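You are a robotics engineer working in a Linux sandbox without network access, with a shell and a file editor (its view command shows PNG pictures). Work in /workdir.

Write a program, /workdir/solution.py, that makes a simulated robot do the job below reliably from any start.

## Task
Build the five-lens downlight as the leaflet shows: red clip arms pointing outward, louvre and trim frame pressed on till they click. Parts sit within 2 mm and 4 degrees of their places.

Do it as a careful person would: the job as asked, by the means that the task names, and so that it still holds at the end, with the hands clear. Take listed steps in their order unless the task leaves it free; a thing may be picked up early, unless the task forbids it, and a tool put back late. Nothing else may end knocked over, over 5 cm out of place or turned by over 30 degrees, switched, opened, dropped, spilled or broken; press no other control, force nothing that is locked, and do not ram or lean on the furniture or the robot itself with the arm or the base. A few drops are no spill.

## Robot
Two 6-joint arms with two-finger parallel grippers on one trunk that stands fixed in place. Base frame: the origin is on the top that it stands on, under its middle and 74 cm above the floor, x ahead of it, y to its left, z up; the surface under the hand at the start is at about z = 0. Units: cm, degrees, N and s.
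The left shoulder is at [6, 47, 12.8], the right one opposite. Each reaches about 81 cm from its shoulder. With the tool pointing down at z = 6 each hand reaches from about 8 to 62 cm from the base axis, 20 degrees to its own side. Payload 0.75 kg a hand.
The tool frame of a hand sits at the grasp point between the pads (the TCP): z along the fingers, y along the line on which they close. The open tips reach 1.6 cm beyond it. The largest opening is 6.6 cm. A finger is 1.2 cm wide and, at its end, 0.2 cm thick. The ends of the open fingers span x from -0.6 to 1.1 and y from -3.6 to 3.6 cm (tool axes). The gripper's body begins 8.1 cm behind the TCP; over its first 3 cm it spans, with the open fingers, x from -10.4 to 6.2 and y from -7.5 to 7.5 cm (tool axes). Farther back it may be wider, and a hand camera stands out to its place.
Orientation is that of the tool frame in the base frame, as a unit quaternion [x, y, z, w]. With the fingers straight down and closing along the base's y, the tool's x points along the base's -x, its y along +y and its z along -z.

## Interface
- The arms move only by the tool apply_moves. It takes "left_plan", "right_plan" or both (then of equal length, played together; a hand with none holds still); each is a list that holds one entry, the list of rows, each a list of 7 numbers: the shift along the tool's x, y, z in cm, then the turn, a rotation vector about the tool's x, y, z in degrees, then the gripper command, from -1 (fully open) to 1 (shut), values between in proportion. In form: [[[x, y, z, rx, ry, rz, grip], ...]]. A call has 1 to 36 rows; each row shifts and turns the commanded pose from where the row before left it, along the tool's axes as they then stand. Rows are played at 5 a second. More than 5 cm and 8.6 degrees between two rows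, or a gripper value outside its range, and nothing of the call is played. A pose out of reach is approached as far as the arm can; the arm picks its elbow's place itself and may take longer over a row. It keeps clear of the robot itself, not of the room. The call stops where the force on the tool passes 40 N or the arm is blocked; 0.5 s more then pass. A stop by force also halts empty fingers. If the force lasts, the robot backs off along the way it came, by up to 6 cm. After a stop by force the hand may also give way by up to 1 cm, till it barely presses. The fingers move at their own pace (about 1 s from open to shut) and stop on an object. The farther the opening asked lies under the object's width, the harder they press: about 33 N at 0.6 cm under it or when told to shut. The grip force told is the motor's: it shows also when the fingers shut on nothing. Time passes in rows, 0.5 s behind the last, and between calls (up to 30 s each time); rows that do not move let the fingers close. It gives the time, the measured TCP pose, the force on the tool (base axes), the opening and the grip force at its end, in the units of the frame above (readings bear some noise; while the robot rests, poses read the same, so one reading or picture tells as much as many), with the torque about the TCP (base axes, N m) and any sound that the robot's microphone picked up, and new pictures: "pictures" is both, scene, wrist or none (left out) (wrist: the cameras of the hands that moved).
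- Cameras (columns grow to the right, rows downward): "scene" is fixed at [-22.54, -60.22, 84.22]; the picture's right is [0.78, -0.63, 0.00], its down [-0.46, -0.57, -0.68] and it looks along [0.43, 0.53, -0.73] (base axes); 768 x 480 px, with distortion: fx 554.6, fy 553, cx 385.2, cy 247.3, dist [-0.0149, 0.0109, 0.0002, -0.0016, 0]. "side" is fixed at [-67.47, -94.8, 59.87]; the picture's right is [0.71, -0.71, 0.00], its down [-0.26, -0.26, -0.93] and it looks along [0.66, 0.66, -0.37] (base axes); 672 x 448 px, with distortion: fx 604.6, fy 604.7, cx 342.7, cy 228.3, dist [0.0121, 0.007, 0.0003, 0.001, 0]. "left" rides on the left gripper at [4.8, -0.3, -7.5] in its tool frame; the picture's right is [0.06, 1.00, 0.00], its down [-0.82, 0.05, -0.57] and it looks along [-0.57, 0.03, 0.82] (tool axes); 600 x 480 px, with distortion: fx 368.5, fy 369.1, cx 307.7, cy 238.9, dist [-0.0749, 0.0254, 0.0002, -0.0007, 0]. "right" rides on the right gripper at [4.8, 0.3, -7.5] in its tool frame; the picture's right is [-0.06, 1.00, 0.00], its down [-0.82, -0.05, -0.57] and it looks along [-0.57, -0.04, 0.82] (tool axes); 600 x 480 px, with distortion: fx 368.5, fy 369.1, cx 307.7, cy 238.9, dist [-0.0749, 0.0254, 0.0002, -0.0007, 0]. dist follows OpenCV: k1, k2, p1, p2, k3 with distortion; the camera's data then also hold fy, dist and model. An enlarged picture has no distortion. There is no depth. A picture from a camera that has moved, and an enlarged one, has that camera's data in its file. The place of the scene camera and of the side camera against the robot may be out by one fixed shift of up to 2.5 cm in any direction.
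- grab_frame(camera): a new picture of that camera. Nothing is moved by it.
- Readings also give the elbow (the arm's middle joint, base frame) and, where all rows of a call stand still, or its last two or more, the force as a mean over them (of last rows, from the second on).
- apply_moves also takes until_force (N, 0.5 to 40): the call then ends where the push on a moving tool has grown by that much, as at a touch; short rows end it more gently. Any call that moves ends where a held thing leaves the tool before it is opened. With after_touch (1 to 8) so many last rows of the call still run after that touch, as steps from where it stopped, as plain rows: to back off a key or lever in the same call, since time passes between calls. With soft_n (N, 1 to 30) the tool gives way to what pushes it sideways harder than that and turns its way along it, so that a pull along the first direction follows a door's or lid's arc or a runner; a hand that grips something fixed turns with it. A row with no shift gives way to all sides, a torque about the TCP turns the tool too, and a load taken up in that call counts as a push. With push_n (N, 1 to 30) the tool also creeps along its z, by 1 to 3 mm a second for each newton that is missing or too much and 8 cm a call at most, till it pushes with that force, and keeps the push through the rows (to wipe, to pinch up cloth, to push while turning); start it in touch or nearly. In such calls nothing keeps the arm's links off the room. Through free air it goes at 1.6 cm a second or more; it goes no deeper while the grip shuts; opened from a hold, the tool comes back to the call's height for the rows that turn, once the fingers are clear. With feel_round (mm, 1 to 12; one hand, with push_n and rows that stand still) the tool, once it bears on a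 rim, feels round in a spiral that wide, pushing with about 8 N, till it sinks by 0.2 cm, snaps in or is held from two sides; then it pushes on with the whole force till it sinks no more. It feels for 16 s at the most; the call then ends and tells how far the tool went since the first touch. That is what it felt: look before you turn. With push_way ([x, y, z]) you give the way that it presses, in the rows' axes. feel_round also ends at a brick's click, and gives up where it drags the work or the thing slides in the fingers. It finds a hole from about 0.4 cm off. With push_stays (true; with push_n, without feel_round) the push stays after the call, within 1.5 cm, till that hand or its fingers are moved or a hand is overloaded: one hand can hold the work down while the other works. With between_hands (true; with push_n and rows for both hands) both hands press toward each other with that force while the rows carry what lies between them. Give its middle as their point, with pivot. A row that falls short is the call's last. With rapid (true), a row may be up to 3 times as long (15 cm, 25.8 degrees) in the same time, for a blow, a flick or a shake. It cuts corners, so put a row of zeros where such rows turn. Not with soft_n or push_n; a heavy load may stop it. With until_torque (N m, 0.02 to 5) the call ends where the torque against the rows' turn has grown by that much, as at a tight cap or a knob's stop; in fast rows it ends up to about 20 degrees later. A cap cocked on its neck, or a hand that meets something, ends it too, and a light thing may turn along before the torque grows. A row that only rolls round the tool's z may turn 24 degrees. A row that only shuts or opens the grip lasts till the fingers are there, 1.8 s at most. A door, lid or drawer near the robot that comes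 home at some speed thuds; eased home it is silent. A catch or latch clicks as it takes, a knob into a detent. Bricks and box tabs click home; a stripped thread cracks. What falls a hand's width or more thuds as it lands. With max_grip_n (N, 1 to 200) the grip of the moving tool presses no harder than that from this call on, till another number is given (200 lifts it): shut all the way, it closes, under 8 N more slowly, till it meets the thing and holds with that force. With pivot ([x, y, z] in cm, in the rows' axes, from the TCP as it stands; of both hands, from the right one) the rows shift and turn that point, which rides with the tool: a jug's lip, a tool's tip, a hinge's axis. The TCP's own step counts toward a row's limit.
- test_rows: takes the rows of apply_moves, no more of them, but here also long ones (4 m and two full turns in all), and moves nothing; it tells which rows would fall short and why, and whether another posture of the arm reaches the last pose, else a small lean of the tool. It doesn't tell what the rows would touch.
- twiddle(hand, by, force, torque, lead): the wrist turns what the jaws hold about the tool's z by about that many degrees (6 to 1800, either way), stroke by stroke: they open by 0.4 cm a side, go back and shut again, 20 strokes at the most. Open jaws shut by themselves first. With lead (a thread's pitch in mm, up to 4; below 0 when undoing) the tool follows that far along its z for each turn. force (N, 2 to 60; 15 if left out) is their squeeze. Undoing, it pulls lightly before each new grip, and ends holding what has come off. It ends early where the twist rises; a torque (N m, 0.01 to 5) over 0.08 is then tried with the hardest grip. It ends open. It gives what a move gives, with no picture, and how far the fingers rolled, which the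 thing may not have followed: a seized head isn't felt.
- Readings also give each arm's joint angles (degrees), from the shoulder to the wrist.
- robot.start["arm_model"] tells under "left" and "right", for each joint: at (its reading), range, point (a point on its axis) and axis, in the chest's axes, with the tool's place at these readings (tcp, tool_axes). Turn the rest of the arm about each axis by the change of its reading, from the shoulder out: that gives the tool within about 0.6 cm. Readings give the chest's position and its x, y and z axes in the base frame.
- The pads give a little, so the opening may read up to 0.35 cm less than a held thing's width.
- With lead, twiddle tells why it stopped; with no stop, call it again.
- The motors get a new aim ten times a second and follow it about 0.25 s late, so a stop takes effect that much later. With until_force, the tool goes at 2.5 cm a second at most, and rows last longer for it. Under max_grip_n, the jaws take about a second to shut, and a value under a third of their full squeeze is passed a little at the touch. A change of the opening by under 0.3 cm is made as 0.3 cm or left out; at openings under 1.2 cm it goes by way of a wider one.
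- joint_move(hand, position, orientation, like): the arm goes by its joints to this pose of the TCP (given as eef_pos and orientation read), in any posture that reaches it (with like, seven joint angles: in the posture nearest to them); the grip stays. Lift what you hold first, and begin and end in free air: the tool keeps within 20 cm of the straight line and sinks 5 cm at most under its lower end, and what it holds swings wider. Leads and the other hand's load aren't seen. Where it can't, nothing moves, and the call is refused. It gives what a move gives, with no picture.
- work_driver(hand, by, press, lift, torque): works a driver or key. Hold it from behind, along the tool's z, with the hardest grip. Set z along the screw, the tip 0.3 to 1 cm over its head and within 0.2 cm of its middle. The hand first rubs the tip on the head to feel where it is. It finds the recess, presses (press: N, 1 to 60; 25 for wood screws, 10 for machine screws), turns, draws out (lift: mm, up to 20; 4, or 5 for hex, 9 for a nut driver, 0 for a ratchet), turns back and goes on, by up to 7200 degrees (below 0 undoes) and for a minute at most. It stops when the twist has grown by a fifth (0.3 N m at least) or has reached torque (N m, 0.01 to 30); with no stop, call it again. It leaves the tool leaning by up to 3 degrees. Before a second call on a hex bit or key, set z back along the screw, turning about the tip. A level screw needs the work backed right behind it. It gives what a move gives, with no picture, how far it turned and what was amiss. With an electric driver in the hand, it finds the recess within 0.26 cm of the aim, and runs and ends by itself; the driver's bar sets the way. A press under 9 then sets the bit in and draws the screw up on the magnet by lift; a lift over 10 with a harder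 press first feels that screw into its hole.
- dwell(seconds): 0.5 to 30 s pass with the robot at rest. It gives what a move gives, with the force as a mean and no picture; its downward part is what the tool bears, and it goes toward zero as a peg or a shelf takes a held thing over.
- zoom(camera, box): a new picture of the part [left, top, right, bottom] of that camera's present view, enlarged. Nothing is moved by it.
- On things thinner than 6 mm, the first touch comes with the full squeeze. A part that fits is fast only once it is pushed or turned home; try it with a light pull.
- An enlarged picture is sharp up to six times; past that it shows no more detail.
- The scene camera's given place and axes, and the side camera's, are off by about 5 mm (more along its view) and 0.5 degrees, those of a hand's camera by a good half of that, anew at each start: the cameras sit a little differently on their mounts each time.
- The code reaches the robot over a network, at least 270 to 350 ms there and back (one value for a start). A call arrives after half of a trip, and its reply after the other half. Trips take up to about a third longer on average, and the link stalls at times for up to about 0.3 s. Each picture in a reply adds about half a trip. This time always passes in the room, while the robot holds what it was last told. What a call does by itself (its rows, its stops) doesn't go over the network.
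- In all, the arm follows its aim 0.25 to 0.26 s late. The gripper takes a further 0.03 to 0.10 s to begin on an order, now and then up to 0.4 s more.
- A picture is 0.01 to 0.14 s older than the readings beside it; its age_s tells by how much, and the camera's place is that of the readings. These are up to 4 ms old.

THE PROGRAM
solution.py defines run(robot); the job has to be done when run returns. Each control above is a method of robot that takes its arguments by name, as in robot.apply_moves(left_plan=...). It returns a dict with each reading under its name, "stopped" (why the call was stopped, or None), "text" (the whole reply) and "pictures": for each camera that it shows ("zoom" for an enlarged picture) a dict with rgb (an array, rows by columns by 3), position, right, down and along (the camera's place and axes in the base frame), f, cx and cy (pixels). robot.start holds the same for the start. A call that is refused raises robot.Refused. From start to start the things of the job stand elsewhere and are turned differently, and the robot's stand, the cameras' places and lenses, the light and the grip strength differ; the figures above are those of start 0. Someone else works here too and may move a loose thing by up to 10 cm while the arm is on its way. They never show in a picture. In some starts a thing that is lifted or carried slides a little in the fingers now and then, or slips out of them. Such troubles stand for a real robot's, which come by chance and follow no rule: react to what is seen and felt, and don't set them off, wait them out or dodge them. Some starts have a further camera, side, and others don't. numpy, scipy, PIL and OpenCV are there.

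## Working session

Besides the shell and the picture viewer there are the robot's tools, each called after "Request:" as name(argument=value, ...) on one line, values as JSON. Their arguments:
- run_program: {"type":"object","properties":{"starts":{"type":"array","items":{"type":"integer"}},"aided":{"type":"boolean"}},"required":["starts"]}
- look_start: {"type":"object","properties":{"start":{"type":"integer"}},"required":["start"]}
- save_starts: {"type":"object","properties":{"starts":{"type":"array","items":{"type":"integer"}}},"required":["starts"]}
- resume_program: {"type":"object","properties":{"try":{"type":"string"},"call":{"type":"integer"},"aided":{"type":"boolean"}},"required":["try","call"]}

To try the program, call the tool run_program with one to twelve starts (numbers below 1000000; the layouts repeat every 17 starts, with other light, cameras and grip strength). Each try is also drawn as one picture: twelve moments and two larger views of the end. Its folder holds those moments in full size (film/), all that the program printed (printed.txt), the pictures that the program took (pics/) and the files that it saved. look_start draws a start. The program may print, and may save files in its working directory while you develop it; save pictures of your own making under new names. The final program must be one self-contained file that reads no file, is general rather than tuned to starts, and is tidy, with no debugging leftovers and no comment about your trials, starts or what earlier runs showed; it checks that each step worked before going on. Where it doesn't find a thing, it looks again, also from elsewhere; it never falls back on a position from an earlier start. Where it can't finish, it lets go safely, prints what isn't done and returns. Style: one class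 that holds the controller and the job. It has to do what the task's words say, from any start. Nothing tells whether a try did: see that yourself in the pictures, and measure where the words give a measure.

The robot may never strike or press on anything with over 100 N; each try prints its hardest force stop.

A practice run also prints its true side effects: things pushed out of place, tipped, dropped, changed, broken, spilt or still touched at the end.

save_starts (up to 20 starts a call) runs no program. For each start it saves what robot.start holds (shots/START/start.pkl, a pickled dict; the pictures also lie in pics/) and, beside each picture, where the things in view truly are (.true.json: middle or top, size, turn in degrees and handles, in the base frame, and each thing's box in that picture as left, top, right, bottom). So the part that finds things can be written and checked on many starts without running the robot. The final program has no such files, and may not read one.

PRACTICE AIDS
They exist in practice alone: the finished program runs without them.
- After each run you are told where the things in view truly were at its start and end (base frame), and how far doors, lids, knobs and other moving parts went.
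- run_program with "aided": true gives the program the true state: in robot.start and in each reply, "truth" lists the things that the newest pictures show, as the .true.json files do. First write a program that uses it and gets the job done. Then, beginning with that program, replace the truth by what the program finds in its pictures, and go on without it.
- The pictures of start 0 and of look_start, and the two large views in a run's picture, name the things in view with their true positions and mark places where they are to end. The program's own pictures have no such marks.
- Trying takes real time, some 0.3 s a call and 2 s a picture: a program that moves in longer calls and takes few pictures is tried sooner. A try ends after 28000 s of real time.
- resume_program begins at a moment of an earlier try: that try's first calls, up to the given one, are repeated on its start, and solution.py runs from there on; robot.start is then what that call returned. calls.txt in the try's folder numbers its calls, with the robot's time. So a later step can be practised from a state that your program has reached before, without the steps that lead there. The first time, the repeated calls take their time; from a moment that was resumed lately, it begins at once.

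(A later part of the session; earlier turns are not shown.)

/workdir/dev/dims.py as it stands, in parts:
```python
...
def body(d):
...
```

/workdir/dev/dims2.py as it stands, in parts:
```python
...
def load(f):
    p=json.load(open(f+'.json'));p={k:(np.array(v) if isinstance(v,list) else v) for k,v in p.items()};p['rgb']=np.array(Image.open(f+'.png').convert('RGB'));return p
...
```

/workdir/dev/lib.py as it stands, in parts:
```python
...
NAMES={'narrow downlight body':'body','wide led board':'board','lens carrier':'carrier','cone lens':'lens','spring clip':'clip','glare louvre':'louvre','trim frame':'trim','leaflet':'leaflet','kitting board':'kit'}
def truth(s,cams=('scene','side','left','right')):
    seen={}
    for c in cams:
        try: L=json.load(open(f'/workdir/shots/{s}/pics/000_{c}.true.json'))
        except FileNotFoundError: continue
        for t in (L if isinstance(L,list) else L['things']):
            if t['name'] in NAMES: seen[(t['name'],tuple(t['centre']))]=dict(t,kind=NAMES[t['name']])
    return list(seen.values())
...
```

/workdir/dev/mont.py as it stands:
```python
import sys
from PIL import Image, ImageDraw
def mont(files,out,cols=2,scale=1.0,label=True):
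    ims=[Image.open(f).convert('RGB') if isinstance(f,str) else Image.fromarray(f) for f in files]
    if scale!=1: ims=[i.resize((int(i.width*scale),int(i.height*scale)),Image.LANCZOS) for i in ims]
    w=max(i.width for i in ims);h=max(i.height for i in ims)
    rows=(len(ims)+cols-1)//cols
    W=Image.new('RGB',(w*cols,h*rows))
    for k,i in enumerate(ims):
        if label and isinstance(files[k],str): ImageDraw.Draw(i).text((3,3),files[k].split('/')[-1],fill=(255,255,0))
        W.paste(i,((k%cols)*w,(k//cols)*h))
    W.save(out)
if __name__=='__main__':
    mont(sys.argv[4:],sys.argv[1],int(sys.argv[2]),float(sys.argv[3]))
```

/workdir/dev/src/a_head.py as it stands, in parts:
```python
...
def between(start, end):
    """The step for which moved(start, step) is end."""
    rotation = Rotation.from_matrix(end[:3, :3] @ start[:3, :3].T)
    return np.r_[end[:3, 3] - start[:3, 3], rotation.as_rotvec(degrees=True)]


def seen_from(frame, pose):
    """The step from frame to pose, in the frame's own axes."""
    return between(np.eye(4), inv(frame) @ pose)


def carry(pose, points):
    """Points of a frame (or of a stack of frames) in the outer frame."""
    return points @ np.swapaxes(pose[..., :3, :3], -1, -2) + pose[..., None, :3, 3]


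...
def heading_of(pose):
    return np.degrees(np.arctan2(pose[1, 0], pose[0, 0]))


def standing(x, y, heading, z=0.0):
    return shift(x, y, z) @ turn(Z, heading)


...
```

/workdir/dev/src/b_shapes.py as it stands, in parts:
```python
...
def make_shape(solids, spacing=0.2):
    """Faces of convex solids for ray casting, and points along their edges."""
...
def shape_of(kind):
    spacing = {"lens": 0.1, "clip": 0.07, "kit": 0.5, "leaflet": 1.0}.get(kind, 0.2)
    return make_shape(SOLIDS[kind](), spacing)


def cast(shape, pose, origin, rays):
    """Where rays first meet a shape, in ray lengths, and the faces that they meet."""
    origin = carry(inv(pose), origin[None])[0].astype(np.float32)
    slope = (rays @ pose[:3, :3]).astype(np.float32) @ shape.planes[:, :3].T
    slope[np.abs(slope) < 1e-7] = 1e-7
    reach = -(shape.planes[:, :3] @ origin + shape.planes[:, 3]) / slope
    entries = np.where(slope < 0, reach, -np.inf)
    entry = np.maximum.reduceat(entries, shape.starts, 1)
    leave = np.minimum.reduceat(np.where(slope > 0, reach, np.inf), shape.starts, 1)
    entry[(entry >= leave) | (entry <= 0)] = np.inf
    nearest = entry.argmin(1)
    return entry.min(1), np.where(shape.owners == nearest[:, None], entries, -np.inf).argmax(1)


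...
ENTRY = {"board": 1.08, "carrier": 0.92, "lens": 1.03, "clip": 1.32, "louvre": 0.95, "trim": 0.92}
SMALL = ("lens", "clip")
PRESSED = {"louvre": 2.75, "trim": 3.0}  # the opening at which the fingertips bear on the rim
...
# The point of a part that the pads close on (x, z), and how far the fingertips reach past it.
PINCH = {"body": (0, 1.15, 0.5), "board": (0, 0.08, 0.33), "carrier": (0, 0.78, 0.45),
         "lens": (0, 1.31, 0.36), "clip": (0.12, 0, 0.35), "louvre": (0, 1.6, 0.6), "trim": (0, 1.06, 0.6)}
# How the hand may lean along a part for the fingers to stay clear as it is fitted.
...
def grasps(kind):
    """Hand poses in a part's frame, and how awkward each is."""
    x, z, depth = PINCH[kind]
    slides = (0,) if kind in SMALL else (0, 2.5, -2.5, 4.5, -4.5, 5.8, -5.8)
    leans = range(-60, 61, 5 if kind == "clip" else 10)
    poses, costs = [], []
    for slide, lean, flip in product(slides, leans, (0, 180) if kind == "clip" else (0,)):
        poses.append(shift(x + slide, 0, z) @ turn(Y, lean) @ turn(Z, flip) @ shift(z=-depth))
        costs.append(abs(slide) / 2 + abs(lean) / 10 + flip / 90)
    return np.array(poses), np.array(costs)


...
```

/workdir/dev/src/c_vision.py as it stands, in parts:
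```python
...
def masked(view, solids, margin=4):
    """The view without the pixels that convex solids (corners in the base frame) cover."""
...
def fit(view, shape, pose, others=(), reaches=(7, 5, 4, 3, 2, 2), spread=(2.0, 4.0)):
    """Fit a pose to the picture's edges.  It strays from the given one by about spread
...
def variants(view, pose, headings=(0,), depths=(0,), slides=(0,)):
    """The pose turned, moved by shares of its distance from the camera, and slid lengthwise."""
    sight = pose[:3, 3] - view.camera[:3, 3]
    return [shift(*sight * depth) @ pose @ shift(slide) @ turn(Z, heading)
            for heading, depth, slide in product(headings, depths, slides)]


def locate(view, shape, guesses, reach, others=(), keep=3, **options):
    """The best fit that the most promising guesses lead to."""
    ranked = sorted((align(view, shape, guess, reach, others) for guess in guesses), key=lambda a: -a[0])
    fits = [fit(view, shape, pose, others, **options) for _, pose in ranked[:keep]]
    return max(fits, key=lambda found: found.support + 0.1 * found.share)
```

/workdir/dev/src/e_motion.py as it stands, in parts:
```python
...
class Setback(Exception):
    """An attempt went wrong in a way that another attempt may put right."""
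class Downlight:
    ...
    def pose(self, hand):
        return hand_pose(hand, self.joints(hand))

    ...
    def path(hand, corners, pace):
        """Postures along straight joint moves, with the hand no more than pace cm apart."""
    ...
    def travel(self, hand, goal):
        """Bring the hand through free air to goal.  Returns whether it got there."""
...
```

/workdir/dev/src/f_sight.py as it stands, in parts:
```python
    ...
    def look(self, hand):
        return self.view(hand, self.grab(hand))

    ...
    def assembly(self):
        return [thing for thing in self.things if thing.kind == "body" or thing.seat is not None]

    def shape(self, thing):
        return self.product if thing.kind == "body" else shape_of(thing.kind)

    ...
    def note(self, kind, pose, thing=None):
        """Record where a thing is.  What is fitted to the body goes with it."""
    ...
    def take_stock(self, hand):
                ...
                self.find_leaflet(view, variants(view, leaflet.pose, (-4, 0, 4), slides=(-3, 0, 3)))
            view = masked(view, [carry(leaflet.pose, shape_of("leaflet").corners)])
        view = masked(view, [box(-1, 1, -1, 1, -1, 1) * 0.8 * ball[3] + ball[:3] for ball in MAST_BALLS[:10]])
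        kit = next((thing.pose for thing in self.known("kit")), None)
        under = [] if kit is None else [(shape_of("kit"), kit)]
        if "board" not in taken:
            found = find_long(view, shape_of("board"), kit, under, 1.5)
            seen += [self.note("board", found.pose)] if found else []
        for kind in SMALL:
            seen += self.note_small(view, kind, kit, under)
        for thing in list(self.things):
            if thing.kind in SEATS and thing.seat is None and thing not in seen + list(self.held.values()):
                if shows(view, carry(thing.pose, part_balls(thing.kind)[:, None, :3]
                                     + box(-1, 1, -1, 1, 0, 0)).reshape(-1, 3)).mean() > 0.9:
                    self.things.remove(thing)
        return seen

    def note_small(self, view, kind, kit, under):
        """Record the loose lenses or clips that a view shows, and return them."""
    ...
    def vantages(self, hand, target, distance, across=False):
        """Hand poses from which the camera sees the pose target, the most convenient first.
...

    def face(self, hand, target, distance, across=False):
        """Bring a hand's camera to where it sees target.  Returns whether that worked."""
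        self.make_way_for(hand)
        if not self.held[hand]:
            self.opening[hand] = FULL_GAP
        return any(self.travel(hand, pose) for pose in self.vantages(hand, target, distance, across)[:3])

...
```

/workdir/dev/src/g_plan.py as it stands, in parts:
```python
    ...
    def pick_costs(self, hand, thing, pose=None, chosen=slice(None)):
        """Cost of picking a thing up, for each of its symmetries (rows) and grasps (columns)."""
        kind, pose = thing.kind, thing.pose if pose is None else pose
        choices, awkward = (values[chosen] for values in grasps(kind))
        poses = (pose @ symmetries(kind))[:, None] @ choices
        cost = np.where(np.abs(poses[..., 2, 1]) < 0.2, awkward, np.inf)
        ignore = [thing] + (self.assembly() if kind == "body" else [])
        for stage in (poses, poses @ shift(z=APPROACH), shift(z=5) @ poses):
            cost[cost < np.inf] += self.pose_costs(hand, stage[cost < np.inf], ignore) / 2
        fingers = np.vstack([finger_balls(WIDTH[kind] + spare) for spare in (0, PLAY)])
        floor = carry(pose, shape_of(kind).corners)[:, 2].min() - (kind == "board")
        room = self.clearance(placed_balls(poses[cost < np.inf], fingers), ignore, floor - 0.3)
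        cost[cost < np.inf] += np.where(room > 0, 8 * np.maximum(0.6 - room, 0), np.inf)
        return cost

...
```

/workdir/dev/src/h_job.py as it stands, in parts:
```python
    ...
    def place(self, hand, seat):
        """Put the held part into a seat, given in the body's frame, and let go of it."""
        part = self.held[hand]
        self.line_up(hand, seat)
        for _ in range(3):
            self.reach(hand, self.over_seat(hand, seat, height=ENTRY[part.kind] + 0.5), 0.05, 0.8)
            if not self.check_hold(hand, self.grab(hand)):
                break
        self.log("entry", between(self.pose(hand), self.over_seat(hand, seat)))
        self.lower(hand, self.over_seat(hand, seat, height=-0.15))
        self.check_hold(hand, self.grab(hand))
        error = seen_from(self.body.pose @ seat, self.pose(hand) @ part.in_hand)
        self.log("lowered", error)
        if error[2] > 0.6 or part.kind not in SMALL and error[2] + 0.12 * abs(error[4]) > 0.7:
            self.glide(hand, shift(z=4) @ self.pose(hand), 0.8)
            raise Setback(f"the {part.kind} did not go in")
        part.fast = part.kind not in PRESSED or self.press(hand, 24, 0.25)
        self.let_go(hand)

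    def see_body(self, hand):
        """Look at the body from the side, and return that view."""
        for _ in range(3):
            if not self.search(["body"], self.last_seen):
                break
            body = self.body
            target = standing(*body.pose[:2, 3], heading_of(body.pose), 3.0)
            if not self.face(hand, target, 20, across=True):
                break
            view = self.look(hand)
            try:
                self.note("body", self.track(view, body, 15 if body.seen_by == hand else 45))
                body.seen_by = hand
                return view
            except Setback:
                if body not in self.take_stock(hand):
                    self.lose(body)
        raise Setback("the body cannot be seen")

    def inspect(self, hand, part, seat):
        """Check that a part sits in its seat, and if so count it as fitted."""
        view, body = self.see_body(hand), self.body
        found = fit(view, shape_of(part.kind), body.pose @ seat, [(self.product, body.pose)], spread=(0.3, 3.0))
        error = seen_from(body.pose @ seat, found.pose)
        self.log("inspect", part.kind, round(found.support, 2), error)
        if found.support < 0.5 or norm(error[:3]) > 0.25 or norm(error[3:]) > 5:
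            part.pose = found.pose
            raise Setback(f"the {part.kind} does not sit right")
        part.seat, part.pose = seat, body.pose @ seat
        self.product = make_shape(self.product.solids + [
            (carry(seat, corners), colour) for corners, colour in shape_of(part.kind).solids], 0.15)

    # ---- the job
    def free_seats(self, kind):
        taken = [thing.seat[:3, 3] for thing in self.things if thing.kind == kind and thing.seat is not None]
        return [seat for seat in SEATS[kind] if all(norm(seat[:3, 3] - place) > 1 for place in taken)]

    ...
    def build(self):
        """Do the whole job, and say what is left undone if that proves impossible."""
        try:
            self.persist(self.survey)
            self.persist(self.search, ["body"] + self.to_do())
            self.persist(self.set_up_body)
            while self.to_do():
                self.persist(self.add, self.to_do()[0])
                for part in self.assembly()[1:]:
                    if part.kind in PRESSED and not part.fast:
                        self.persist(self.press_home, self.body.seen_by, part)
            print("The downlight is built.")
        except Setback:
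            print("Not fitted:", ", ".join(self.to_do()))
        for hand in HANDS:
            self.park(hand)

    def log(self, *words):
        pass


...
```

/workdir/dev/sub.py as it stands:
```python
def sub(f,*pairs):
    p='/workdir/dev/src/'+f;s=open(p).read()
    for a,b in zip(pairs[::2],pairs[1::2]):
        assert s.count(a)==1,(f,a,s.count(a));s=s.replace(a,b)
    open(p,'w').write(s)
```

```bash
cd /workdir && cat dev/mk.sh dev/x_dev.py dev/lib.py dev/sub.py dev/t_plan.py; ls shots runs/023_start11 runs/023_start11/* | head -80
```

```text
cd /workdir; cat dev/src/*.py dev/${1:-x_dev}.py > solution.py
if [ -n "$2" ]; then echo "CK='$(base64 -w0 $2)'" >> solution.py; else echo "CK=None" >> solution.py; fi
python3 -c "import solution"


import time, pickle
np.set_printoptions(precision=2,suppress=True,linewidth=190)
NAMES={'narrow downlight body':'body','wide led board':'board','lens carrier':'carrier','cone lens':'lens','spring clip':'clip','glare louvre':'louvre','trim frame':'trim','leaflet':'leaflet','kitting board':'kit'}
class Spy:
    def __init__(s,robot): s.r=robot;s.n=0;s.start=robot.start;s.Refused=robot.Refused;s.d=None;s.calls=[]
    def __getattr__(s,k):
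        def f(**kw):
            s.n+=1;o=getattr(s.r,k)(**kw);t=o.get('text','')
            s.calls.append((s.n,k,{a:b for a,b in o.items() if a!='pictures'},{h:s.d.aim[h].copy() for h in HANDS}))
            if k=='apply_moves' and (o['stopped'] or any(w in t.lower() for w in('sound','click','thud','out of reach','heard'))):
                s.d.log('REPLY',o['stopped'],[l[:150] for l in t.split('\n') if any(w in l.lower() for w in('sound','click','thud','reach','heard','stop'))])
            return o
        return f
def run(robot):
    spy=Spy(robot);d=Downlight(spy);spy.d=d;F=open('log.txt','w')
    def log(*w): print('%d %.0fs'%(spy.n,d.state.get('time_s',0)),*w,file=F,flush=True)
    d.log=log
    rec=d.recover
    def recover():
        import sys
        log('SETBACK',sys.exc_info()[1]);rec()
    d.recover=recover
    add=d.add
    def add2(kind):
        pickle.dump({k:v for k,v in vars(d).items() if k in('offsets','doubt','aim','aim_known','slack','opening','mount','last_seen')}|{'things':[dict(vars(t),held=[h for h in HANDS if d.held[h] is t]) for t in d.things]},open('ck_%d.pkl'%spy.n,'wb'));log('== add',kind);return add(kind)
    d.add=add2
    grab=d.grab;shots=[]
    def grab2(hand):
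        p=grab(hand);shots.append(dict(n=spy.n,hand=hand,pose=d.pose(hand),gap=d.gap(hand),mount=d.mount.get(hand),things=[dict(vars(t),held=t is d.held[hand]) for t in d.things],picture={k:v for k,v in p.items() if k!='rgb'},truth=d.state.get('truth')));return p
    d.grab=grab2
    if CK:
        import base64
        c=pickle.loads(base64.b64decode(CK));T=c.pop('things');c.pop('held',0);c.pop('product',0);vars(d).update(c);so=list(d.product.solids)
        for t in T:
            hs=t.pop('held',[]);t=Thing(**t);d.things.append(t)
            for h in hs: d.held[h]=t
            if t.kind=='body': d.body=t
            if t.seat is not None:
                t.seat=min((s@y for s in SEATS[t.kind] for y in symmetries(t.kind,True)),key=lambda s:norm(s-t.seat));so+=[(carry(t.seat,a),k) for a,k in shape_of(t.kind).solids]
        d.product=make_shape(so,.15);d.survey=d.set_up_body=lambda:None
    try: d.build()
    finally:
        log('cpu %.0f'%time.process_time());pickle.dump((shots,spy.calls),open('trace.pkl','wb'))
import glob,pickle,json,sys,time
exec(compile(''.join(open(_f).read() for _f in sorted(glob.glob('/workdir/dev/src/*.py'))),'/workdir/solution.py','exec'))
sys.path.insert(0,'/workdir/dev')
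from mont import mont
np.set_printoptions(precision=2,suppress=True,linewidth=170)
NAMES={'narrow downlight body':'body','wide led board':'board','lens carrier':'carrier','cone lens':'lens','spring clip':'clip','glare louvre':'louvre','trim frame':'trim','leaflet':'leaflet','kitting board':'kit'}
def truth(s,cams=('scene','side','left','right')):
    seen={}
    for c in cams:
        try: L=json.load(open(f'/workdir/shots/{s}/pics/000_{c}.true.json'))
        except FileNotFoundError: continue
        for t in (L if isinstance(L,list) else L['things']):
            if t['name'] in NAMES: seen[(t['name'],tuple(t['centre']))]=dict(t,kind=NAMES[t['name']])
    return list(seen.values())
def start(s): return pickle.load(open(f'/workdir/shots/{s}/start.pkl','rb'))
def draw(view,items,k=1,crop=None,gamma=.7):
    im=cv2.resize((255*(view.rgb.clip(0,255)/255)**gamma*np.where(view.free>0,1,.6)[...,None]).astype(np.uint8),None,fx=k,fy=k,interpolation=cv2.INTER_CUBIC);al=[]
    for n,(sh,pose,*o) in enumerate(items):
        e=outline(view,sh,pose,o[0] if o else ())
        if len(e.points)==0: continue
        px=project(view,carry(pose,e.points));al.append(px)
        for u in px: cv2.circle(im,tuple(int(round(16*v)) for v in(u+.5)*k-.5),10,[(255,0,255),(0,0,255),(255,128,0)][n%3],-1,cv2.LINE_AA,4)
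    if crop and al:
        al=np.vstack(al);a=np.maximum((al.min(0)-crop)*k,0).astype(int);b=((al.max(0)+crop)*k).astype(int);im=im[a[1]:b[1],a[0]:b[0]]
    return im
def pinch(D,c):
    P=shift(*D[c+'_eef_pos']);P[:3,:3]=Rotation.from_quat(D[c+'_orientation']).as_matrix();return P@TOOL_TO_PINCH
def survey(s):
    D,L=pickle.load(open(f'/workdir/runs/015_start{s}/survey.pkl','rb'));T=[dict(t,kind=NAMES[t['name']]) for t in D['truth'] if t['name'] in NAMES]
    V=[]
    for tag,c,p,st in L:
        v=make_view(p,camera_pose(p));v.picture=p
        if c in HANDS: v=masked(v,[carry(pinch(st,c),finger_corners(6.6,g,0,7.2)) for g in SIDES],20)
        v.cam=c;v.tag=tag;v.state=st;V.append(v)
    return T,V
def diag(view,sh,pose,others=(),k=4,crop=10,gamma=.6,size=600):
    e=outline(view,sh,pose,others);px=project(view,carry(pose,e.points));off,st=edge_offsets(view,e,px,2);f=st*np.exp(-off**2)
    a=np.maximum(px.min(0)-crop,0).astype(int);b=(px.max(0)+crop).astype(int);sub=view.rgb[a[1]:b[1],a[0]:b[0]];k=min(size/max(sub.shape[:2]),10)
    im=cv2.resize((255*(sub.clip(0,255)/255)**gamma).astype(np.uint8),None,fx=k,fy=k,interpolation=cv2.INTER_CUBIC)
    for u,g in zip(px,f): cv2.circle(im,tuple(int(round(16*v)) for v in(u-a+.5)*k-.5),18,(255,0,255) if g>.5 else (255,255,0) if g>.1 else (0,80,255),-1,cv2.LINE_AA,4)
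    return im
from PIL import Image
def trace(run):
    R=glob.glob(f'/workdir/runs/{run}*')[0];shots,calls=pickle.load(open(R+'/trace.pkl','rb'))
    F=sorted([f for f in glob.glob(R+'/pics/*.png') if f.endswith(('left.png','right.png'))],key=lambda f:int(f.split('/')[-1].split('_')[0]))[-len(shots):]
    for s,f in zip(shots,F): s['file']=f
    return R,shots,calls
def shot(R,sh,load=False):
    """rebuild a Downlight and its view at a picture"""
    f=sh['file'];p=dict(sh['picture'],rgb=np.array(Image.open(f).convert('RGB')))
    d=Downlight.__new__(Downlight);h=sh['hand'];d.things=[];d.held={k:None for k in HANDS};d.mount={h:sh['mount']};d.pose=lambda _:sh['pose'];d.gap=lambda _:sh['gap'];so=list(shape_of('body').solids)
    for t in sh['things']:
        t=dict(t);hd=t.pop('held');th=Thing(**t);d.things.append(th)
        if hd: d.held[h]=th
        if th.kind=='body': d.body=th
        if th.seat is not None: so+=[(carry(th.seat,c),k) for c,k in shape_of(th.kind).solids]
    d.product=make_shape(so,.15) if len(so)>len(shape_of('body').solids) else shape_of('body')
    return d,d.view(h,p,load),p
def show(run,ns,out='v/a.png',cols=3,scale=1,k=1):
    R,S,_=trace(run);ims=[]
    for sh in S:
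        if sh['n'] in ns:
            d,v,p=shot(R,sh,True);h=d.held[sh['hand']]
            it=[(d.shape(t),sh['pose']@t.in_hand if t is h else t.pose) for t in d.things if t.seat is None and t.kind!='leaflet']
            im=draw(v,it,k);cv2.putText(im,str(sh['n']),(5,20),0,.7,(255,255,0),2);ims.append(im)
    mont(ims,out,cols,scale)
def sub(f,*pairs):
    p='/workdir/dev/src/'+f;s=open(p).read()
    for a,b in zip(pairs[::2],pairs[1::2]):
        assert s.count(a)==1,(f,a,s.count(a));s=s.replace(a,b)
    open(p,'w').write(s)
exec(open('/workdir/dev/lib.py').read())
def world(s):
    d=Downlight(SimpleNamespace(start=start(s)));T=truth(s)
    for t in T:
        k=t['kind'];x,y,z=t['centre'];h=t['yaw']
        if k=='leaflet': p=standing(x-9.65,y,h+90)
        elif k=='clip':
            p=standing(x,y,h,0 if t['tilt']>20 else .6)@resting(k,turn(Y,t['tilt']));c=carry(p,np.array([[1.5,0,-.5]]))[0];p[:2,3]-=c[:2]-[x,y]
        elif k=='lens': p=standing(x,y,h,.6*(z>1.2))@resting(k,turn(Y,t['tilt']))
        else: p=standing(x,y,h,1.5*(k=='board'))
        d.note(k,p)
    if not d.known('leaflet'): d.note('leaflet',standing({2:35,3:50,4:46,5:46,8:50,11:49}[s],0,0))
    return d
if __name__=='__main__':
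  for s in eval(sys.argv[1]):
    d=world(s);t0=time.time()
    try: site=d.choose_site()
    except Exception as e: print(s,'ERR',repr(e));continue
    b=d.known('body')[0];o='%d body %s %.0f -> '%(s,b.pose[:2,3],heading_of(b.pose))+('stay' if site is None else '%s %.0f'%(site[:2,3],heading_of(site)))+' %.0fs '%(time.time()-t0)
    if site is not None: o+='pick %.0f '%min(d.pick_costs(h,b).min() for h in HANDS);b.pose=site
    for k in SEATS:
        o+=' '+k[:4]
        for t in d.known(k):
            c={h:(d.pick_costs(h,t)+np.minimum(np.min([d.direct_costs(h,k,b.pose@q) for q in SEATS[k]],0),40)).min() for h in HANDS};h=min(c,key=c.get)
            o+=' %s%.0f'%(h[0],c[h])
        for t in d.known(k): d.things.remove(t)
    print(o)
runs/023_start11/calls.txt
runs/023_start11/ck_0.pkl
runs/023_start11/ck_64.pkl
runs/023_start11/ck_88.pkl
runs/023_start11/film.png
runs/023_start11/log.txt
runs/023_start11/printed.txt
runs/023_start11/solution.py
runs/023_start11/trace.pkl

runs/023_start11:
calls.txt
ck_0.pkl
ck_64.pkl
ck_88.pkl
film
film.png
log.txt
pics
printed.txt
solution.py
trace.pkl

runs/023_start11/film:
00_1156s.png
01_1219s.png
02_1219s.png
03_1284s.png
04_1352s.png
05_1352s.png
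06_1423s.png
07_1423s.png
08_1503s.png
09_1582s.png
10_1582s.png
11_1638s.png

runs/023_start11/pics:
795_right.json
795_right.png
798_right.json
798_right.png
802_right.json
802_right.png
806_right.json
806_right.png
816_right.json
816_right.png
819_right.json
819_right.png
821_right.json
821_right.png
823_right.json
823_right.png
834_right.json
834_right.png
843_right.json
843_right.png
861_right.json
861_right.png
864_right.json
864_right.png
866_right.json
866_right.png
870_right.json
870_right.png
880_right.json
880_right.png
883_right.json
883_right.png
890_right.json
890_right.png
893_right.json
893_right.png
896_right.json
896_right.png
900_right.json
900_right.png
902_right.json
902_right.png
```

View /workdir/start0/pics/000_scene.png

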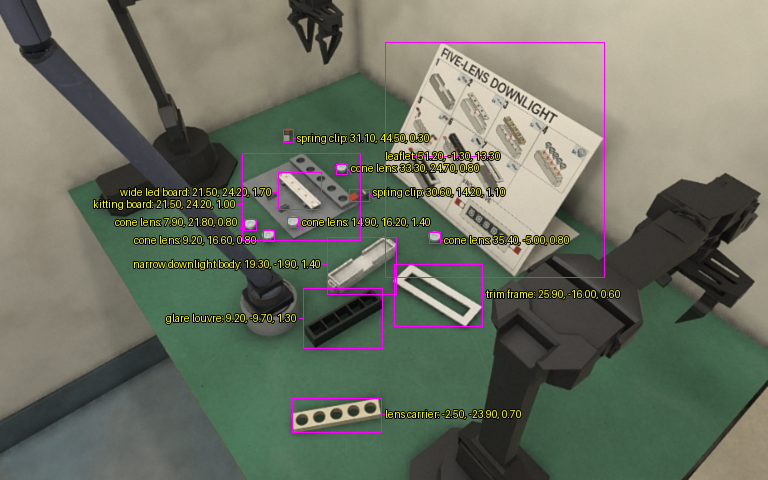

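```bash
cd /workdir && ls shots | tr '\n' ' '; python3 - <<'E'
import json,glob,collections
c=collections.Counter()
for f in glob.glob('shots/*/pics/000_scene.true.json'):
    L=json.load(open(f)); L=L if isinstance(L,list) else L['things']
    for t in L: c[t['name']]+=1
print(c)
E
sh dev/mk.sh; time python3 dev/t_plan.py "range(17)"
```

```text
0 1 10 11 12 13 14 15 16 2 3 4 5 6 7 8 9 Counter({'cone lens': 85, 'spring clip': 34, 'narrow downlight body': 17, 'wide led board': 17, 'lens carrier': 17, 'glare louvre': 17, 'trim frame': 17, 'kitting board': 17, 'leaflet': 11, 'boxed downlight': 1})
0 body [19.3 -1.9] -176 -> [28.  3.] 30 1s pick 1  boar l0 carr r49 lens l0 l5 l2 l5 r0 clip l43 l1 louv r45 trim r4
1 body [38.1 -5.3] 128 -> [34. -3.] 75 3s pick 0  boar l4 carr r2 lens l0 l1 l0 l0 r0 clip l43 l1 louv r0 trim r0
2 body [15.1  2. ] -94 -> [ 28. -15.] 75 0s pick 7  boar l42 carr r0 lens linf l6 l6 l10 linf clip r2 l43 louv linf trim r4
3 body [18.1  2.6] -91 -> [28.  6.] 150 2s pick 3  boar l0 carr l4 lens l3 l46 l3 l0 l3 clip l2 l2 louv r40 trim r40
4 body [17.  -4.3] -173 -> [22. -6.] 90 1s pick 2  boar l40 carr r1 lens l3 l1 l1 l1 l8 clip l3 l3 louv linf trim r4
5 body [36.3  4.6] 92 -> [34.  3.] 45 3s pick 0  boar l0 carr l0 lens l12 l0 l0 l47 l7 clip l2 l4 louv r3 trim r3
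6 body [34.6 -6.4] 89 -> [31.  0.] 45 4s pick 0  boar l0 carr r3 lens l0 l1 l3 r0 r5 clip linf l2 louv r0 trim r0
7 body [30.4  0.9] -119 -> [28.  0.] 30 4s pick 0  boar l0 carr l52 lens l0 l1 l3 l0 l0 clip l44 l2 louv r0 trim r0
8 body [22.7  7.8] -170 -> [28.  0.] 150 3s pick 0  boar l0 carr r0 lens l0 l5 l8 l0 l0 clip l3 l43 louv r1 trim r4
9 body [ 12.5 -20.2] 30 -> [ 22. -18.] 75 1s pick 2  boar l40 carr r0 lens l8 r0 r1 r6 r1 clip l12 l43 louv r0 trim r0
10 body [ 40.7 -27. ] -6 -> stay 1s  boar l40 carr r0 lens l42 l40 r0 r1 r8 clip l42 l46 louv r4 trim r0
11 body [35.2  7.4] 168 -> [37. -3.] 105 3s pick 0  boar l3 carr r3 lens l0 l0 l3 l3 r0 clip r2 l6 louv r1 trim r3
12 body [ 21.7 -14.8] -29 -> stay 1s  boar l40 carr r1 lens r10 l40 l40 r0 l41 clip l42 r2 louv r0 trim r43
13 body [ 27.2 -10. ] 91 -> [25. -3.] 60 3s pick 0  boar l0 carr r0 lens l0 l0 l0 l49 l9 clip l2 l2 louv r0 trim r1
14 body [ 26.3 -30.2] 77 -> [28. -3.] 165 3s pick 0  boar l1 carr r50 lens l0 l0 l5 l12 r0 clip l4 linf louv r0 trim r0
15 body [25.  -3.9] 156 -> stay 3s  boar l1 carr r3 lens l3 l4 l1 l1 r0 clip l45 l47 louv r44 trim r0
16 body [21.8 -4.6] -82 -> stay 3s  boar l40 carr r43 lens r1 r0 l3 l3 l3 clip r2 l43 louv r1 trim r4
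real	0m51.625s
user	0m51.472s
sys	0m0.256s
```

```bash
cd /workdir && cat runs/023_start11/log.txt | cut -c1-170 | head -150
```

```text
0 1267s == add trim
0 1267s fetch trim right 1.6 [ 53.3  -38.99  -0.07]
7 1281s   track trim 0.93 [ 0.04 -0.01 -0.06  0.34  0.09  0.11]
10 1285s   track trim 0.78 [ 0.01 -0.01  0.02 -0.04  0.03 -0.15]
20 1299s   hold 0.73 0.73 [-0.    0.01  0.   -0.03  0.07 -0.01]
20 1299s in hand [  0.12  -0.01   0.62   0.05 -10.04   0.03] 5.31
23 1306s   hold 0.73 0.73 [-0.    0.    0.   -0.02  0.03 -0.  ]
23 1306s   track body 0.73 [ 0.06 -0.08  0.08 -0.77  0.44  0.16]
25 1310s   hold 0.06 0.76 [ 0.    0.01 -0.48  0.18  0.14 -0.15]
25 1310s   track body 0.74 [-0.03  0.01 -0.    0.1   0.19 -0.46]
27 1319s   hold 0.76 0.76 [ 0.    0.    0.    0.   -0.01 -0.  ]
27 1319s   track body 0.64 [-0.38  0.11  0.16  0.75  0.14  0.06]
27 1319s two sides [-0.38  0.11  0.16  0.75  0.14  0.06]
38 1336s   hold 0.77 0.77 [-0.   -0.    0.    0.01 -0.01 -0.01]
38 1336s entry [-0.04  0.02 -1.32  0.01  0.06  0.02]
47 1347s   hold 0.65 0.84 [-0.02  0.    0.06  0.52  0.2  -0.01]
47 1347s lowered [-0.15  0.13  0.17  0.3   0.37 -0.01]
48 1349s press 4 [-0.01 -0.   -0.01 -0.16  0.01  0.  ] [3.6, 1.8, 8.8] False
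49 1350s press 6 [-0.02 -0.01 -0.01 -0.24 -0.09  0.16] [4.0, 5.2, 10.7] False
50 1352s press 8 [-0.02 -0.01 -0.02 -0.16 -0.17  0.15] [4.2, 7.0, 12.6] False
51 1353s press 10 [-0.01 -0.03 -0.03 -0.49 -0.49  0.29] [7.7, 10.8, 14.6] False
52 1354s press 12 [-0.01 -0.04 -0.04 -0.49 -0.51  0.45] [4.3, 7.8, 15.6] False
53 1356s press 14 [-0.01 -0.03 -0.05 -0.67 -0.69  0.68] [0.7, 5.8, 16.2] False
54 1357s press 16 [-0.   -0.04 -0.06 -0.59 -0.79  0.84] [3.0, 9.2, 18.6] False
55 1358s press 18 [ 0.01 -0.1  -0.13 -0.76 -0.85  1.48] [5.9, 14.7, 20.8] False
56 1359s press 20 [ 0.01 -0.13 -0.24 -0.93 -0.87  1.81] [3.5, 13.0, 20.1] False
57 1361s press 22 [ 0.01 -0.23 -0.42 -1.25 -0.88  1.97] [1.4, 12.7, 20.6] False
64 1373s   track body 0.49 [ 0.25 -0.21 -0.08 -0.57 -0.34  0.12]
64 1373s inspect trim 0.68 [-0.01  0.11  0.25 -0.74  0.04 -0.67]
64 1373s SETBACK the trim does not sit right
64 1373s == add trim
64 1373s fetch trim right 1.8 [37.21 -2.88  4.66]
69 1392s   track trim 0.88 [ 0.24 -0.04 -0.04 -0.69  3.42  0.22]
73 1398s   track trim 0.85 [ 0.01 -0.   -0.01 -0.24  0.25 -0.08]
83 1413s   hold 0.71 0.71 [-0.    0.   -0.   -0.03  0.02  0.01]
83 1413s in hand [-0.02 -0.01  0.47  0.22  0.53 -0.1 ] 5.31
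86 1417s   hold 0.72 0.72 [-0.    0.   -0.   -0.03  0.02  0.  ]
86 1417s   track body 0.81 [ 0.13 -0.06  0.08  0.16  0.3  -0.44]
87 1417s REPLY stopped in row 3 (right hand): the held thing left the tool; the commanded pose is now the measured one ['stops so far: 2, the hardest at 41 N', 'stopped i
87 1420s SETBACK the arm was stopped
88 1422s == add trim
92 1427s fetch trim right 5.2 [29.98 -2.69  0.07]
98 1456s   track trim 0.85 [-0.04 -0.13 -0.01 -0.11 -0.11  0.1 ]
102 1470s   track trim 0.9 [ 0.03 -0.02 -0.    0.08 -0.03 -0.11]
104 1474s   track trim 0.8 [-0.01 -0.01 -0.02  0.01 -0.04  0.07]
115 1490s   hold 0.23 0.72 [ 0.06  0.14 -0.    0.05  0.09  0.82]
115 1490s in hand [-4.48 -0.01  0.56 -0.17 -0.12 -1.55] 5.32
118 1494s   hold 0.71 0.71 [-0.   -0.    0.    0.    0.   -0.01]
129 1517s fetch trim right 0.7 [27.94 -0.   -0.08]
134 1532s   track trim 0.86 [ 0.02 -0.   -0.05 -0.09  0.31  0.1 ]
141 1542s   track trim 0.82 [-0.01  0.03 -0.02 -0.24 -0.02 -0.06]
152 1558s   hold 0.72 0.72 [ 0.    0.01 -0.   -0.01 -0.07 -0.11]
152 1558s in hand [-0.1  -0.01  0.39  0.3   0.09 -0.09] 5.31
155 1562s   hold 0.71 0.71 [ 0.    0.   -0.   -0.   -0.01 -0.02]
155 1562s   track body 0.84 [-0.06  0.28 -0.11  0.7  -0.08  0.3 ]
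157 1566s   hold 0.73 0.73 [ 0.   -0.    0.    0.   -0.01 -0.02]
157 1566s   track body 0.79 [-0.04 -0.12  0.05 -0.71  0.27  0.25]
159 1572s   hold 0.75 0.75 [ 0.    0.    0.   -0.   -0.01  0.  ]
159 1572s   track body 0.64 [-0.36  0.26 -0.02  1.34 -0.01 -0.36]
159 1572s two sides [-0.36  0.26 -0.02  1.34 -0.01 -0.36]
171 1589s   hold 0.75 0.75 [ 0.   -0.    0.    0.    0.   -0.01]
171 1589s entry [-0.03  0.02 -1.63  0.28 -0.15  0.18]
181 1602s   hold 0.81 0.81 [-0.   -0.    0.01  0.    0.08 -0.04]
181 1602s lowered [-0.03  0.    0.12  0.46  0.69 -0.11]
182 1604s press 4 [-0.   -0.01 -0.01 -0.16  0.17 -0.  ] [-7.1, -9.2, 5.8] False
183 1606s press 6 [-0.   -0.   -0.02  0.    0.    0.  ] [-3.7, -4.8, 8.4] False
184 1607s press 8 [ 0.01  0.01 -0.03  0.08 -0.08  0.  ] [4.1, 5.5, 15.1] False
185 1608s press 10 [ 0.02  0.02 -0.03  0.24 -0.25  0.01] [2.1, 3.4, 15.3] False
186 1609s press 12 [ 0.01  0.03 -0.04  0.16 -0.17  0.  ] [-4.7, -7.1, 16.2] False
187 1611s press 14 [ 0.02  0.02 -0.05  0.08 -0.08  0.  ] [-5.0, -6.1, 17.4] False
188 1612s press 16 [ 0.02  0.02 -0.06 -0.32  0.01  0.08] [-5.3, -7.2, 17.4] False
189 1613s press 18 [ 0.04  0.01 -0.08  0.07 -0.25  0.17] [4.6, 7.1, 22.9] False
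190 1614s press 20 [ 0.03  0.01 -0.09  0.07 -0.24  0.17] [-2.1, -1.4, 22.5] False
191 1614s REPLY None ['heard: snap', 'stops so far: 2, the hardest at 41 N']
191 1616s press 22 [-0.02 -0.01 -0.21 -0.16  0.01  0.17] [-4.2, -4.7, 21.9] True
198 1628s   track body 0.58 [ 0.13  0.01 -0.08 -0.31 -0.31  0.51]
198 1628s inspect trim 0.7 [ 0.01  0.07  0.14 -0.47  0.06 -0.64]
200 1638s cpu 84
```

```bash
cd /workdir && python3 - <<'E'
exec(open('dev/lib.py').read())
for s in range(17):
    for c in ('scene','side','left','right'):
        try: L=json.load(open(f'shots/{s}/pics/000_{c}.true.json'))
        except FileNotFoundError: continue
        L=L if isinstance(L,list) else L['things']
        for t in L:
            if t['name'] not in NAMES: print(s,c,t)
for s in (2,4,6,14):
    print(s)
    for t in truth(s): print('  ',t['kind'],t['centre'],t['yaw'],t['tilt'])
E
```

```text
5 scene {'name': 'boxed downlight', 'centre': [30.5, -85.4, 2.1], 'size': [16.5, 5.5, 4.2], 'yaw': -87.0, 'tilt': 0, 'foot_top_z': [0.0, 4.2]}
5 side {'name': 'boxed downlight', 'centre': [30.5, -85.4, 2.1], 'size': [16.5, 5.5, 4.2], 'yaw': -87.0, 'tilt': 0, 'foot_top_z': [0.0, 4.2], 'box': [633, 424, 689, 459]}
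5 left {'name': 'boxed downlight', 'centre': [30.5, -85.4, 2.1], 'size': [16.5, 5.5, 4.2], 'yaw': -87.0, 'tilt': 0, 'foot_top_z': [0.0, 4.2]}
5 right {'name': 'boxed downlight', 'centre': [30.5, -85.4, 2.1], 'size': [16.5, 5.5, 4.2], 'yaw': -87.0, 'tilt': 0, 'foot_top_z': [0.0, 4.2]}
2
   body [15.1, 2.0, 1.4] -94.0 0
   board [16.5, 24.2, 1.7] -90.0 0
   carrier [18.3, -16.0, 0.7] 61.0 0
   lens [18.1, 36.0, 0.9] -165.0 58
   lens [29.3, 19.0, 0.8] 142.0 0
   lens [35.6, 30.4, 0.8] 46.0 0
   lens [7.5, 0.8, 0.8] 128.0 0
   lens [-9.4, 3.7, 0.8] 120.0 0
   clip [21.7, -4.7, 0.3] 12.0 31
   clip [31.1, 1.1, 0.3] -15.0 31
   louvre [-9.7, -12.5, 1.3] -121.0 0
   trim [34.6, -28.9, 0.6] 27.0 0
   kit [16.5, 24.2, 1.0] -90.0 0
4
   body [17.0, -4.3, 1.4] -173.0 0
   board [26.5, 24.2, 1.7] -90.0 0
   carrier [35.9, -5.8, 0.7] 176.0 0
   lens [20.7, 40.4, 0.8] 122.0 0
   lens [41.4, 17.1, 0.8] 102.0 0
   lens [31.3, 3.7, 0.8] -165.0 0
   lens [45.2, 33.5, 0.8] 57.0 0
   lens [10.4, 31.8, 0.8] -32.0 0
   clip [41.2, 27.9, 0.3] -135.0 31
   clip [22.2, 10.7, 0.3] 29.0 31
   louvre [3.1, -22.8, 1.3] 103.0 0
   trim [34.2, -31.7, 0.6] -23.0 0
   kit [26.5, 24.2, 1.0] -90.0 0
6
   body [34.6, -6.4, 1.4] 89.0 0
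   board [30.6, 25.5, 1.7] -94.0 0
   carrier [13.9, -18.5, 0.7] 85.0 0
   lens [44.8, 28.4, 0.8] 53.0 0
   lens [47.7, 8.6, 0.8] -32.0 0
   lens [25.4, 36.4, 1.4] 156.0 0
   lens [24.7, 3.2, 0.8] 34.0 0
   lens [14.7, -1.6, 0.8] 9.0 0
   clip [2.7, 12.5, 0.3] 163.0 31
   clip [44.3, 21.1, 0.3] 83.0 31
   louvre [40.8, -12.1, 1.3] 95.0 0
   trim [38.5, -29.9, 0.6] 13.0 0
   kit [30.6, 25.5, 1.0] -94.0 0
   leaflet [61.3, -0.9, 13.3] -91.0 0
14
   body [26.3, -30.2, 1.4] 77.0 0
   board [27.2, 22.1, 1.7] -91.0 0
   carrier [2.0, -16.0, 0.7] 18.0 0
   lens [43.4, 27.2, 0.8] -162.0 0
   lens [40.0, 38.5, 0.8] -162.0 0
   lens [8.4, 18.5, 0.8] -161.0 0
   lens [18.4, 33.9, 0.9] -63.0 56
   lens [24.8, 3.9, 0.8] 73.0 0
   clip [31.0, 5.6, 0.3] -8.0 31
   clip [3.1, 17.3, 0.3] -83.0 31
   louvre [21.8, -13.6, 1.3] -28.0 0
   trim [35.7, -30.0, 0.6] -96.0 0
   kit [27.2, 22.1, 1.0] -91.0 0
   leaflet [55.3, 0.9, 13.3] -88.0 0
```

```bash
cd /workdir && python3 - <<'E'
import sys;sys.path.insert(0,'dev')
from sub import sub
sub('b_shapes.py',
'''PINCH = {"body": (0, 1.15, 0.5), "board": (0, 0.08, 0.33), "carrier": (0, 0.78, 0.45),
         "lens": (0, 1.31, 0.36), "clip": (0.12, 0, 0.35), "louvre": (0, 1.6, 0.6), "trim": (0, 1.06, 0.6)}''',
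'''PINCH = {"body": (0, 1.15, 0.6), "board": (0, 0.08, 0.58), "carrier": (0, 0.78, 0.5),
         "lens": (0, 1.31, 0.58), "clip": (0.12, 0, 0.45), "louvre": (0, 1.6, 0.7), "trim": (0, 1.06, 0.8)}''',
'''abs(slide) / 2 + abs(lean) / 10 + flip / 90)''','''abs(slide) / 2 + abs(lean) / (4 if kind in PRESSED else 10) + flip / 90)''',
'''def cast(shape, pose''','''def joined(shape, kind, seat):
    """A shape with a part added to it."""
    added = [(carry(seat, corners), colour) for corners, colour in shape_of(kind).solids]
    return make_shape(shape.solids + added, 0.15)


def cast(shape, pose''')
sub('h_job.py',
'''        if error[2] > 0.6 or part.kind not in SMALL and error[2] + 0.12 * abs(error[4]) > 0.7:''',
'''        if error[2] + 0.12 * abs(error[4]) * (part.kind not in SMALL) > ENTRY[part.kind] - 0.15:''',
'''            body = self.body
            target = standing(*body.pose[:2, 3], heading_of(body.pose), 3.0)
            if not self.face(hand, target, 20, across=True):
                break
            view = self.look(hand)
            try:''','''            body, view = self.body, self.side_view(hand)
            try:''',
'''    def see_body(self, hand):
        """Look at the body from the side, and return that view."""''',
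'''    def side_view(self, hand, anew=False):
        """A view of the body from the side; with anew, from somewhere else than last time."""
        target = standing(*self.body.pose[:2, 3], heading_of(self.body.pose), 3.0)
        if not self.face(hand, target, 20, across=True, anew=anew):
            raise Setback("there is no way to look at the body")
        return self.look(hand)

    def see_body(self, hand):
        """Find the body with a hand's camera."""''',
'''                body.seen_by = hand
                return view''','''                body.seen_by = hand
                return''',
'''        view, body = self.see_body(hand), self.body
        found = fit(view, shape_of(part.kind), body.pose @ seat, [(self.product, body.pose)], spread=(0.3, 3.0))
        error = seen_from(body.pose @ seat, found.pose)
        self.log("inspect", part.kind, round(found.support, 2), error)
        if found.support < 0.5 or norm(error[:3]) > 0.25 or norm(error[3:]) > 5:
            part.pose = found.pose
            raise Setback(f"the {part.kind} does not sit right")
        part.seat, part.pose = seat, body.pose @ seat
        self.product = make_shape(self.product.solids + [
            (carry(seat, corners), colour) for corners, colour in shape_of(part.kind).solids], 0.15)
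''','''        kind, body, whole = part.kind, self.body, joined(self.product, part.kind, seat)
        for anew in (False, True):
            view = self.side_view(hand, anew)
            seen = locate(view, whole, variants(view, body.pose, (-2, 0, 2), (-0.03, 0, 0.03)), 15)
            found = fit(view, shape_of(kind), seen.pose @ seat, [(self.product, seen.pose)], spread=(0.3, 3.0))
            error = seen_from(seen.pose @ seat, found.pose)
            self.log("inspect", kind, round(seen.support, 2), round(found.support, 2), error)
            limits = [0.25, 0.25, 0.45 if kind in PRESSED else 0.25, 5, 5, 5]
            clicked = kind in PRESSED and part.fast
            if seen.support > 0.45 and (clicked or found.support > 0.5 and np.all(np.abs(error) < limits)):
                part.seat, self.product = seat, whole
                self.note("body", seen.pose).seen_by = hand
                return
        part.pose, body.seen_by = found.pose, None
        raise Setback(f"the {kind} does not sit right")
''',
'''                for part in self.assembly()[1:]:''','''                for part in self.assembly():''')
sub('f_sight.py',
'''    def face(self, hand, target, distance, across=False):''','''    def face(self, hand, target, distance, across=False, anew=False):''',
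'''        return any(self.travel(hand, pose) for pose in self.vantages(hand, target, distance, across)[:3])''',
'''        poses = [pose for pose in self.vantages(hand, target, distance, across)
                 if not anew or norm(between(self.pose(hand), pose)[3:]) > 22]
        return any(self.travel(hand, pose) for pose in poses[:3])''',
'''        for kind in SMALL:
            seen += self.note_small(view, kind, kit, under)''','''        if self.body in self.things:
            fitted = [carry(part.pose, shape_of(part.kind).corners) for part in self.assembly()
                      if part not in self.held.values()]
            view = masked(view, fitted, 2)
        for kind in SMALL:
            seen += self.note_small(view, kind, kit, under) if self.free_seats(kind) else []''')
sub('g_plan.py',
'''        ignore = [thing] + (self.assembly() if kind == "body" else [])''',
'''        on_body = kind == "body" or pose[2, 3] > 2.2 and norm((pose - self.body.pose)[:2, 3]) < 9
        ignore = [thing] + self.assembly() * bool(on_body)''')
E
sh dev/mk.sh; echo ok
```

```text
ok
```

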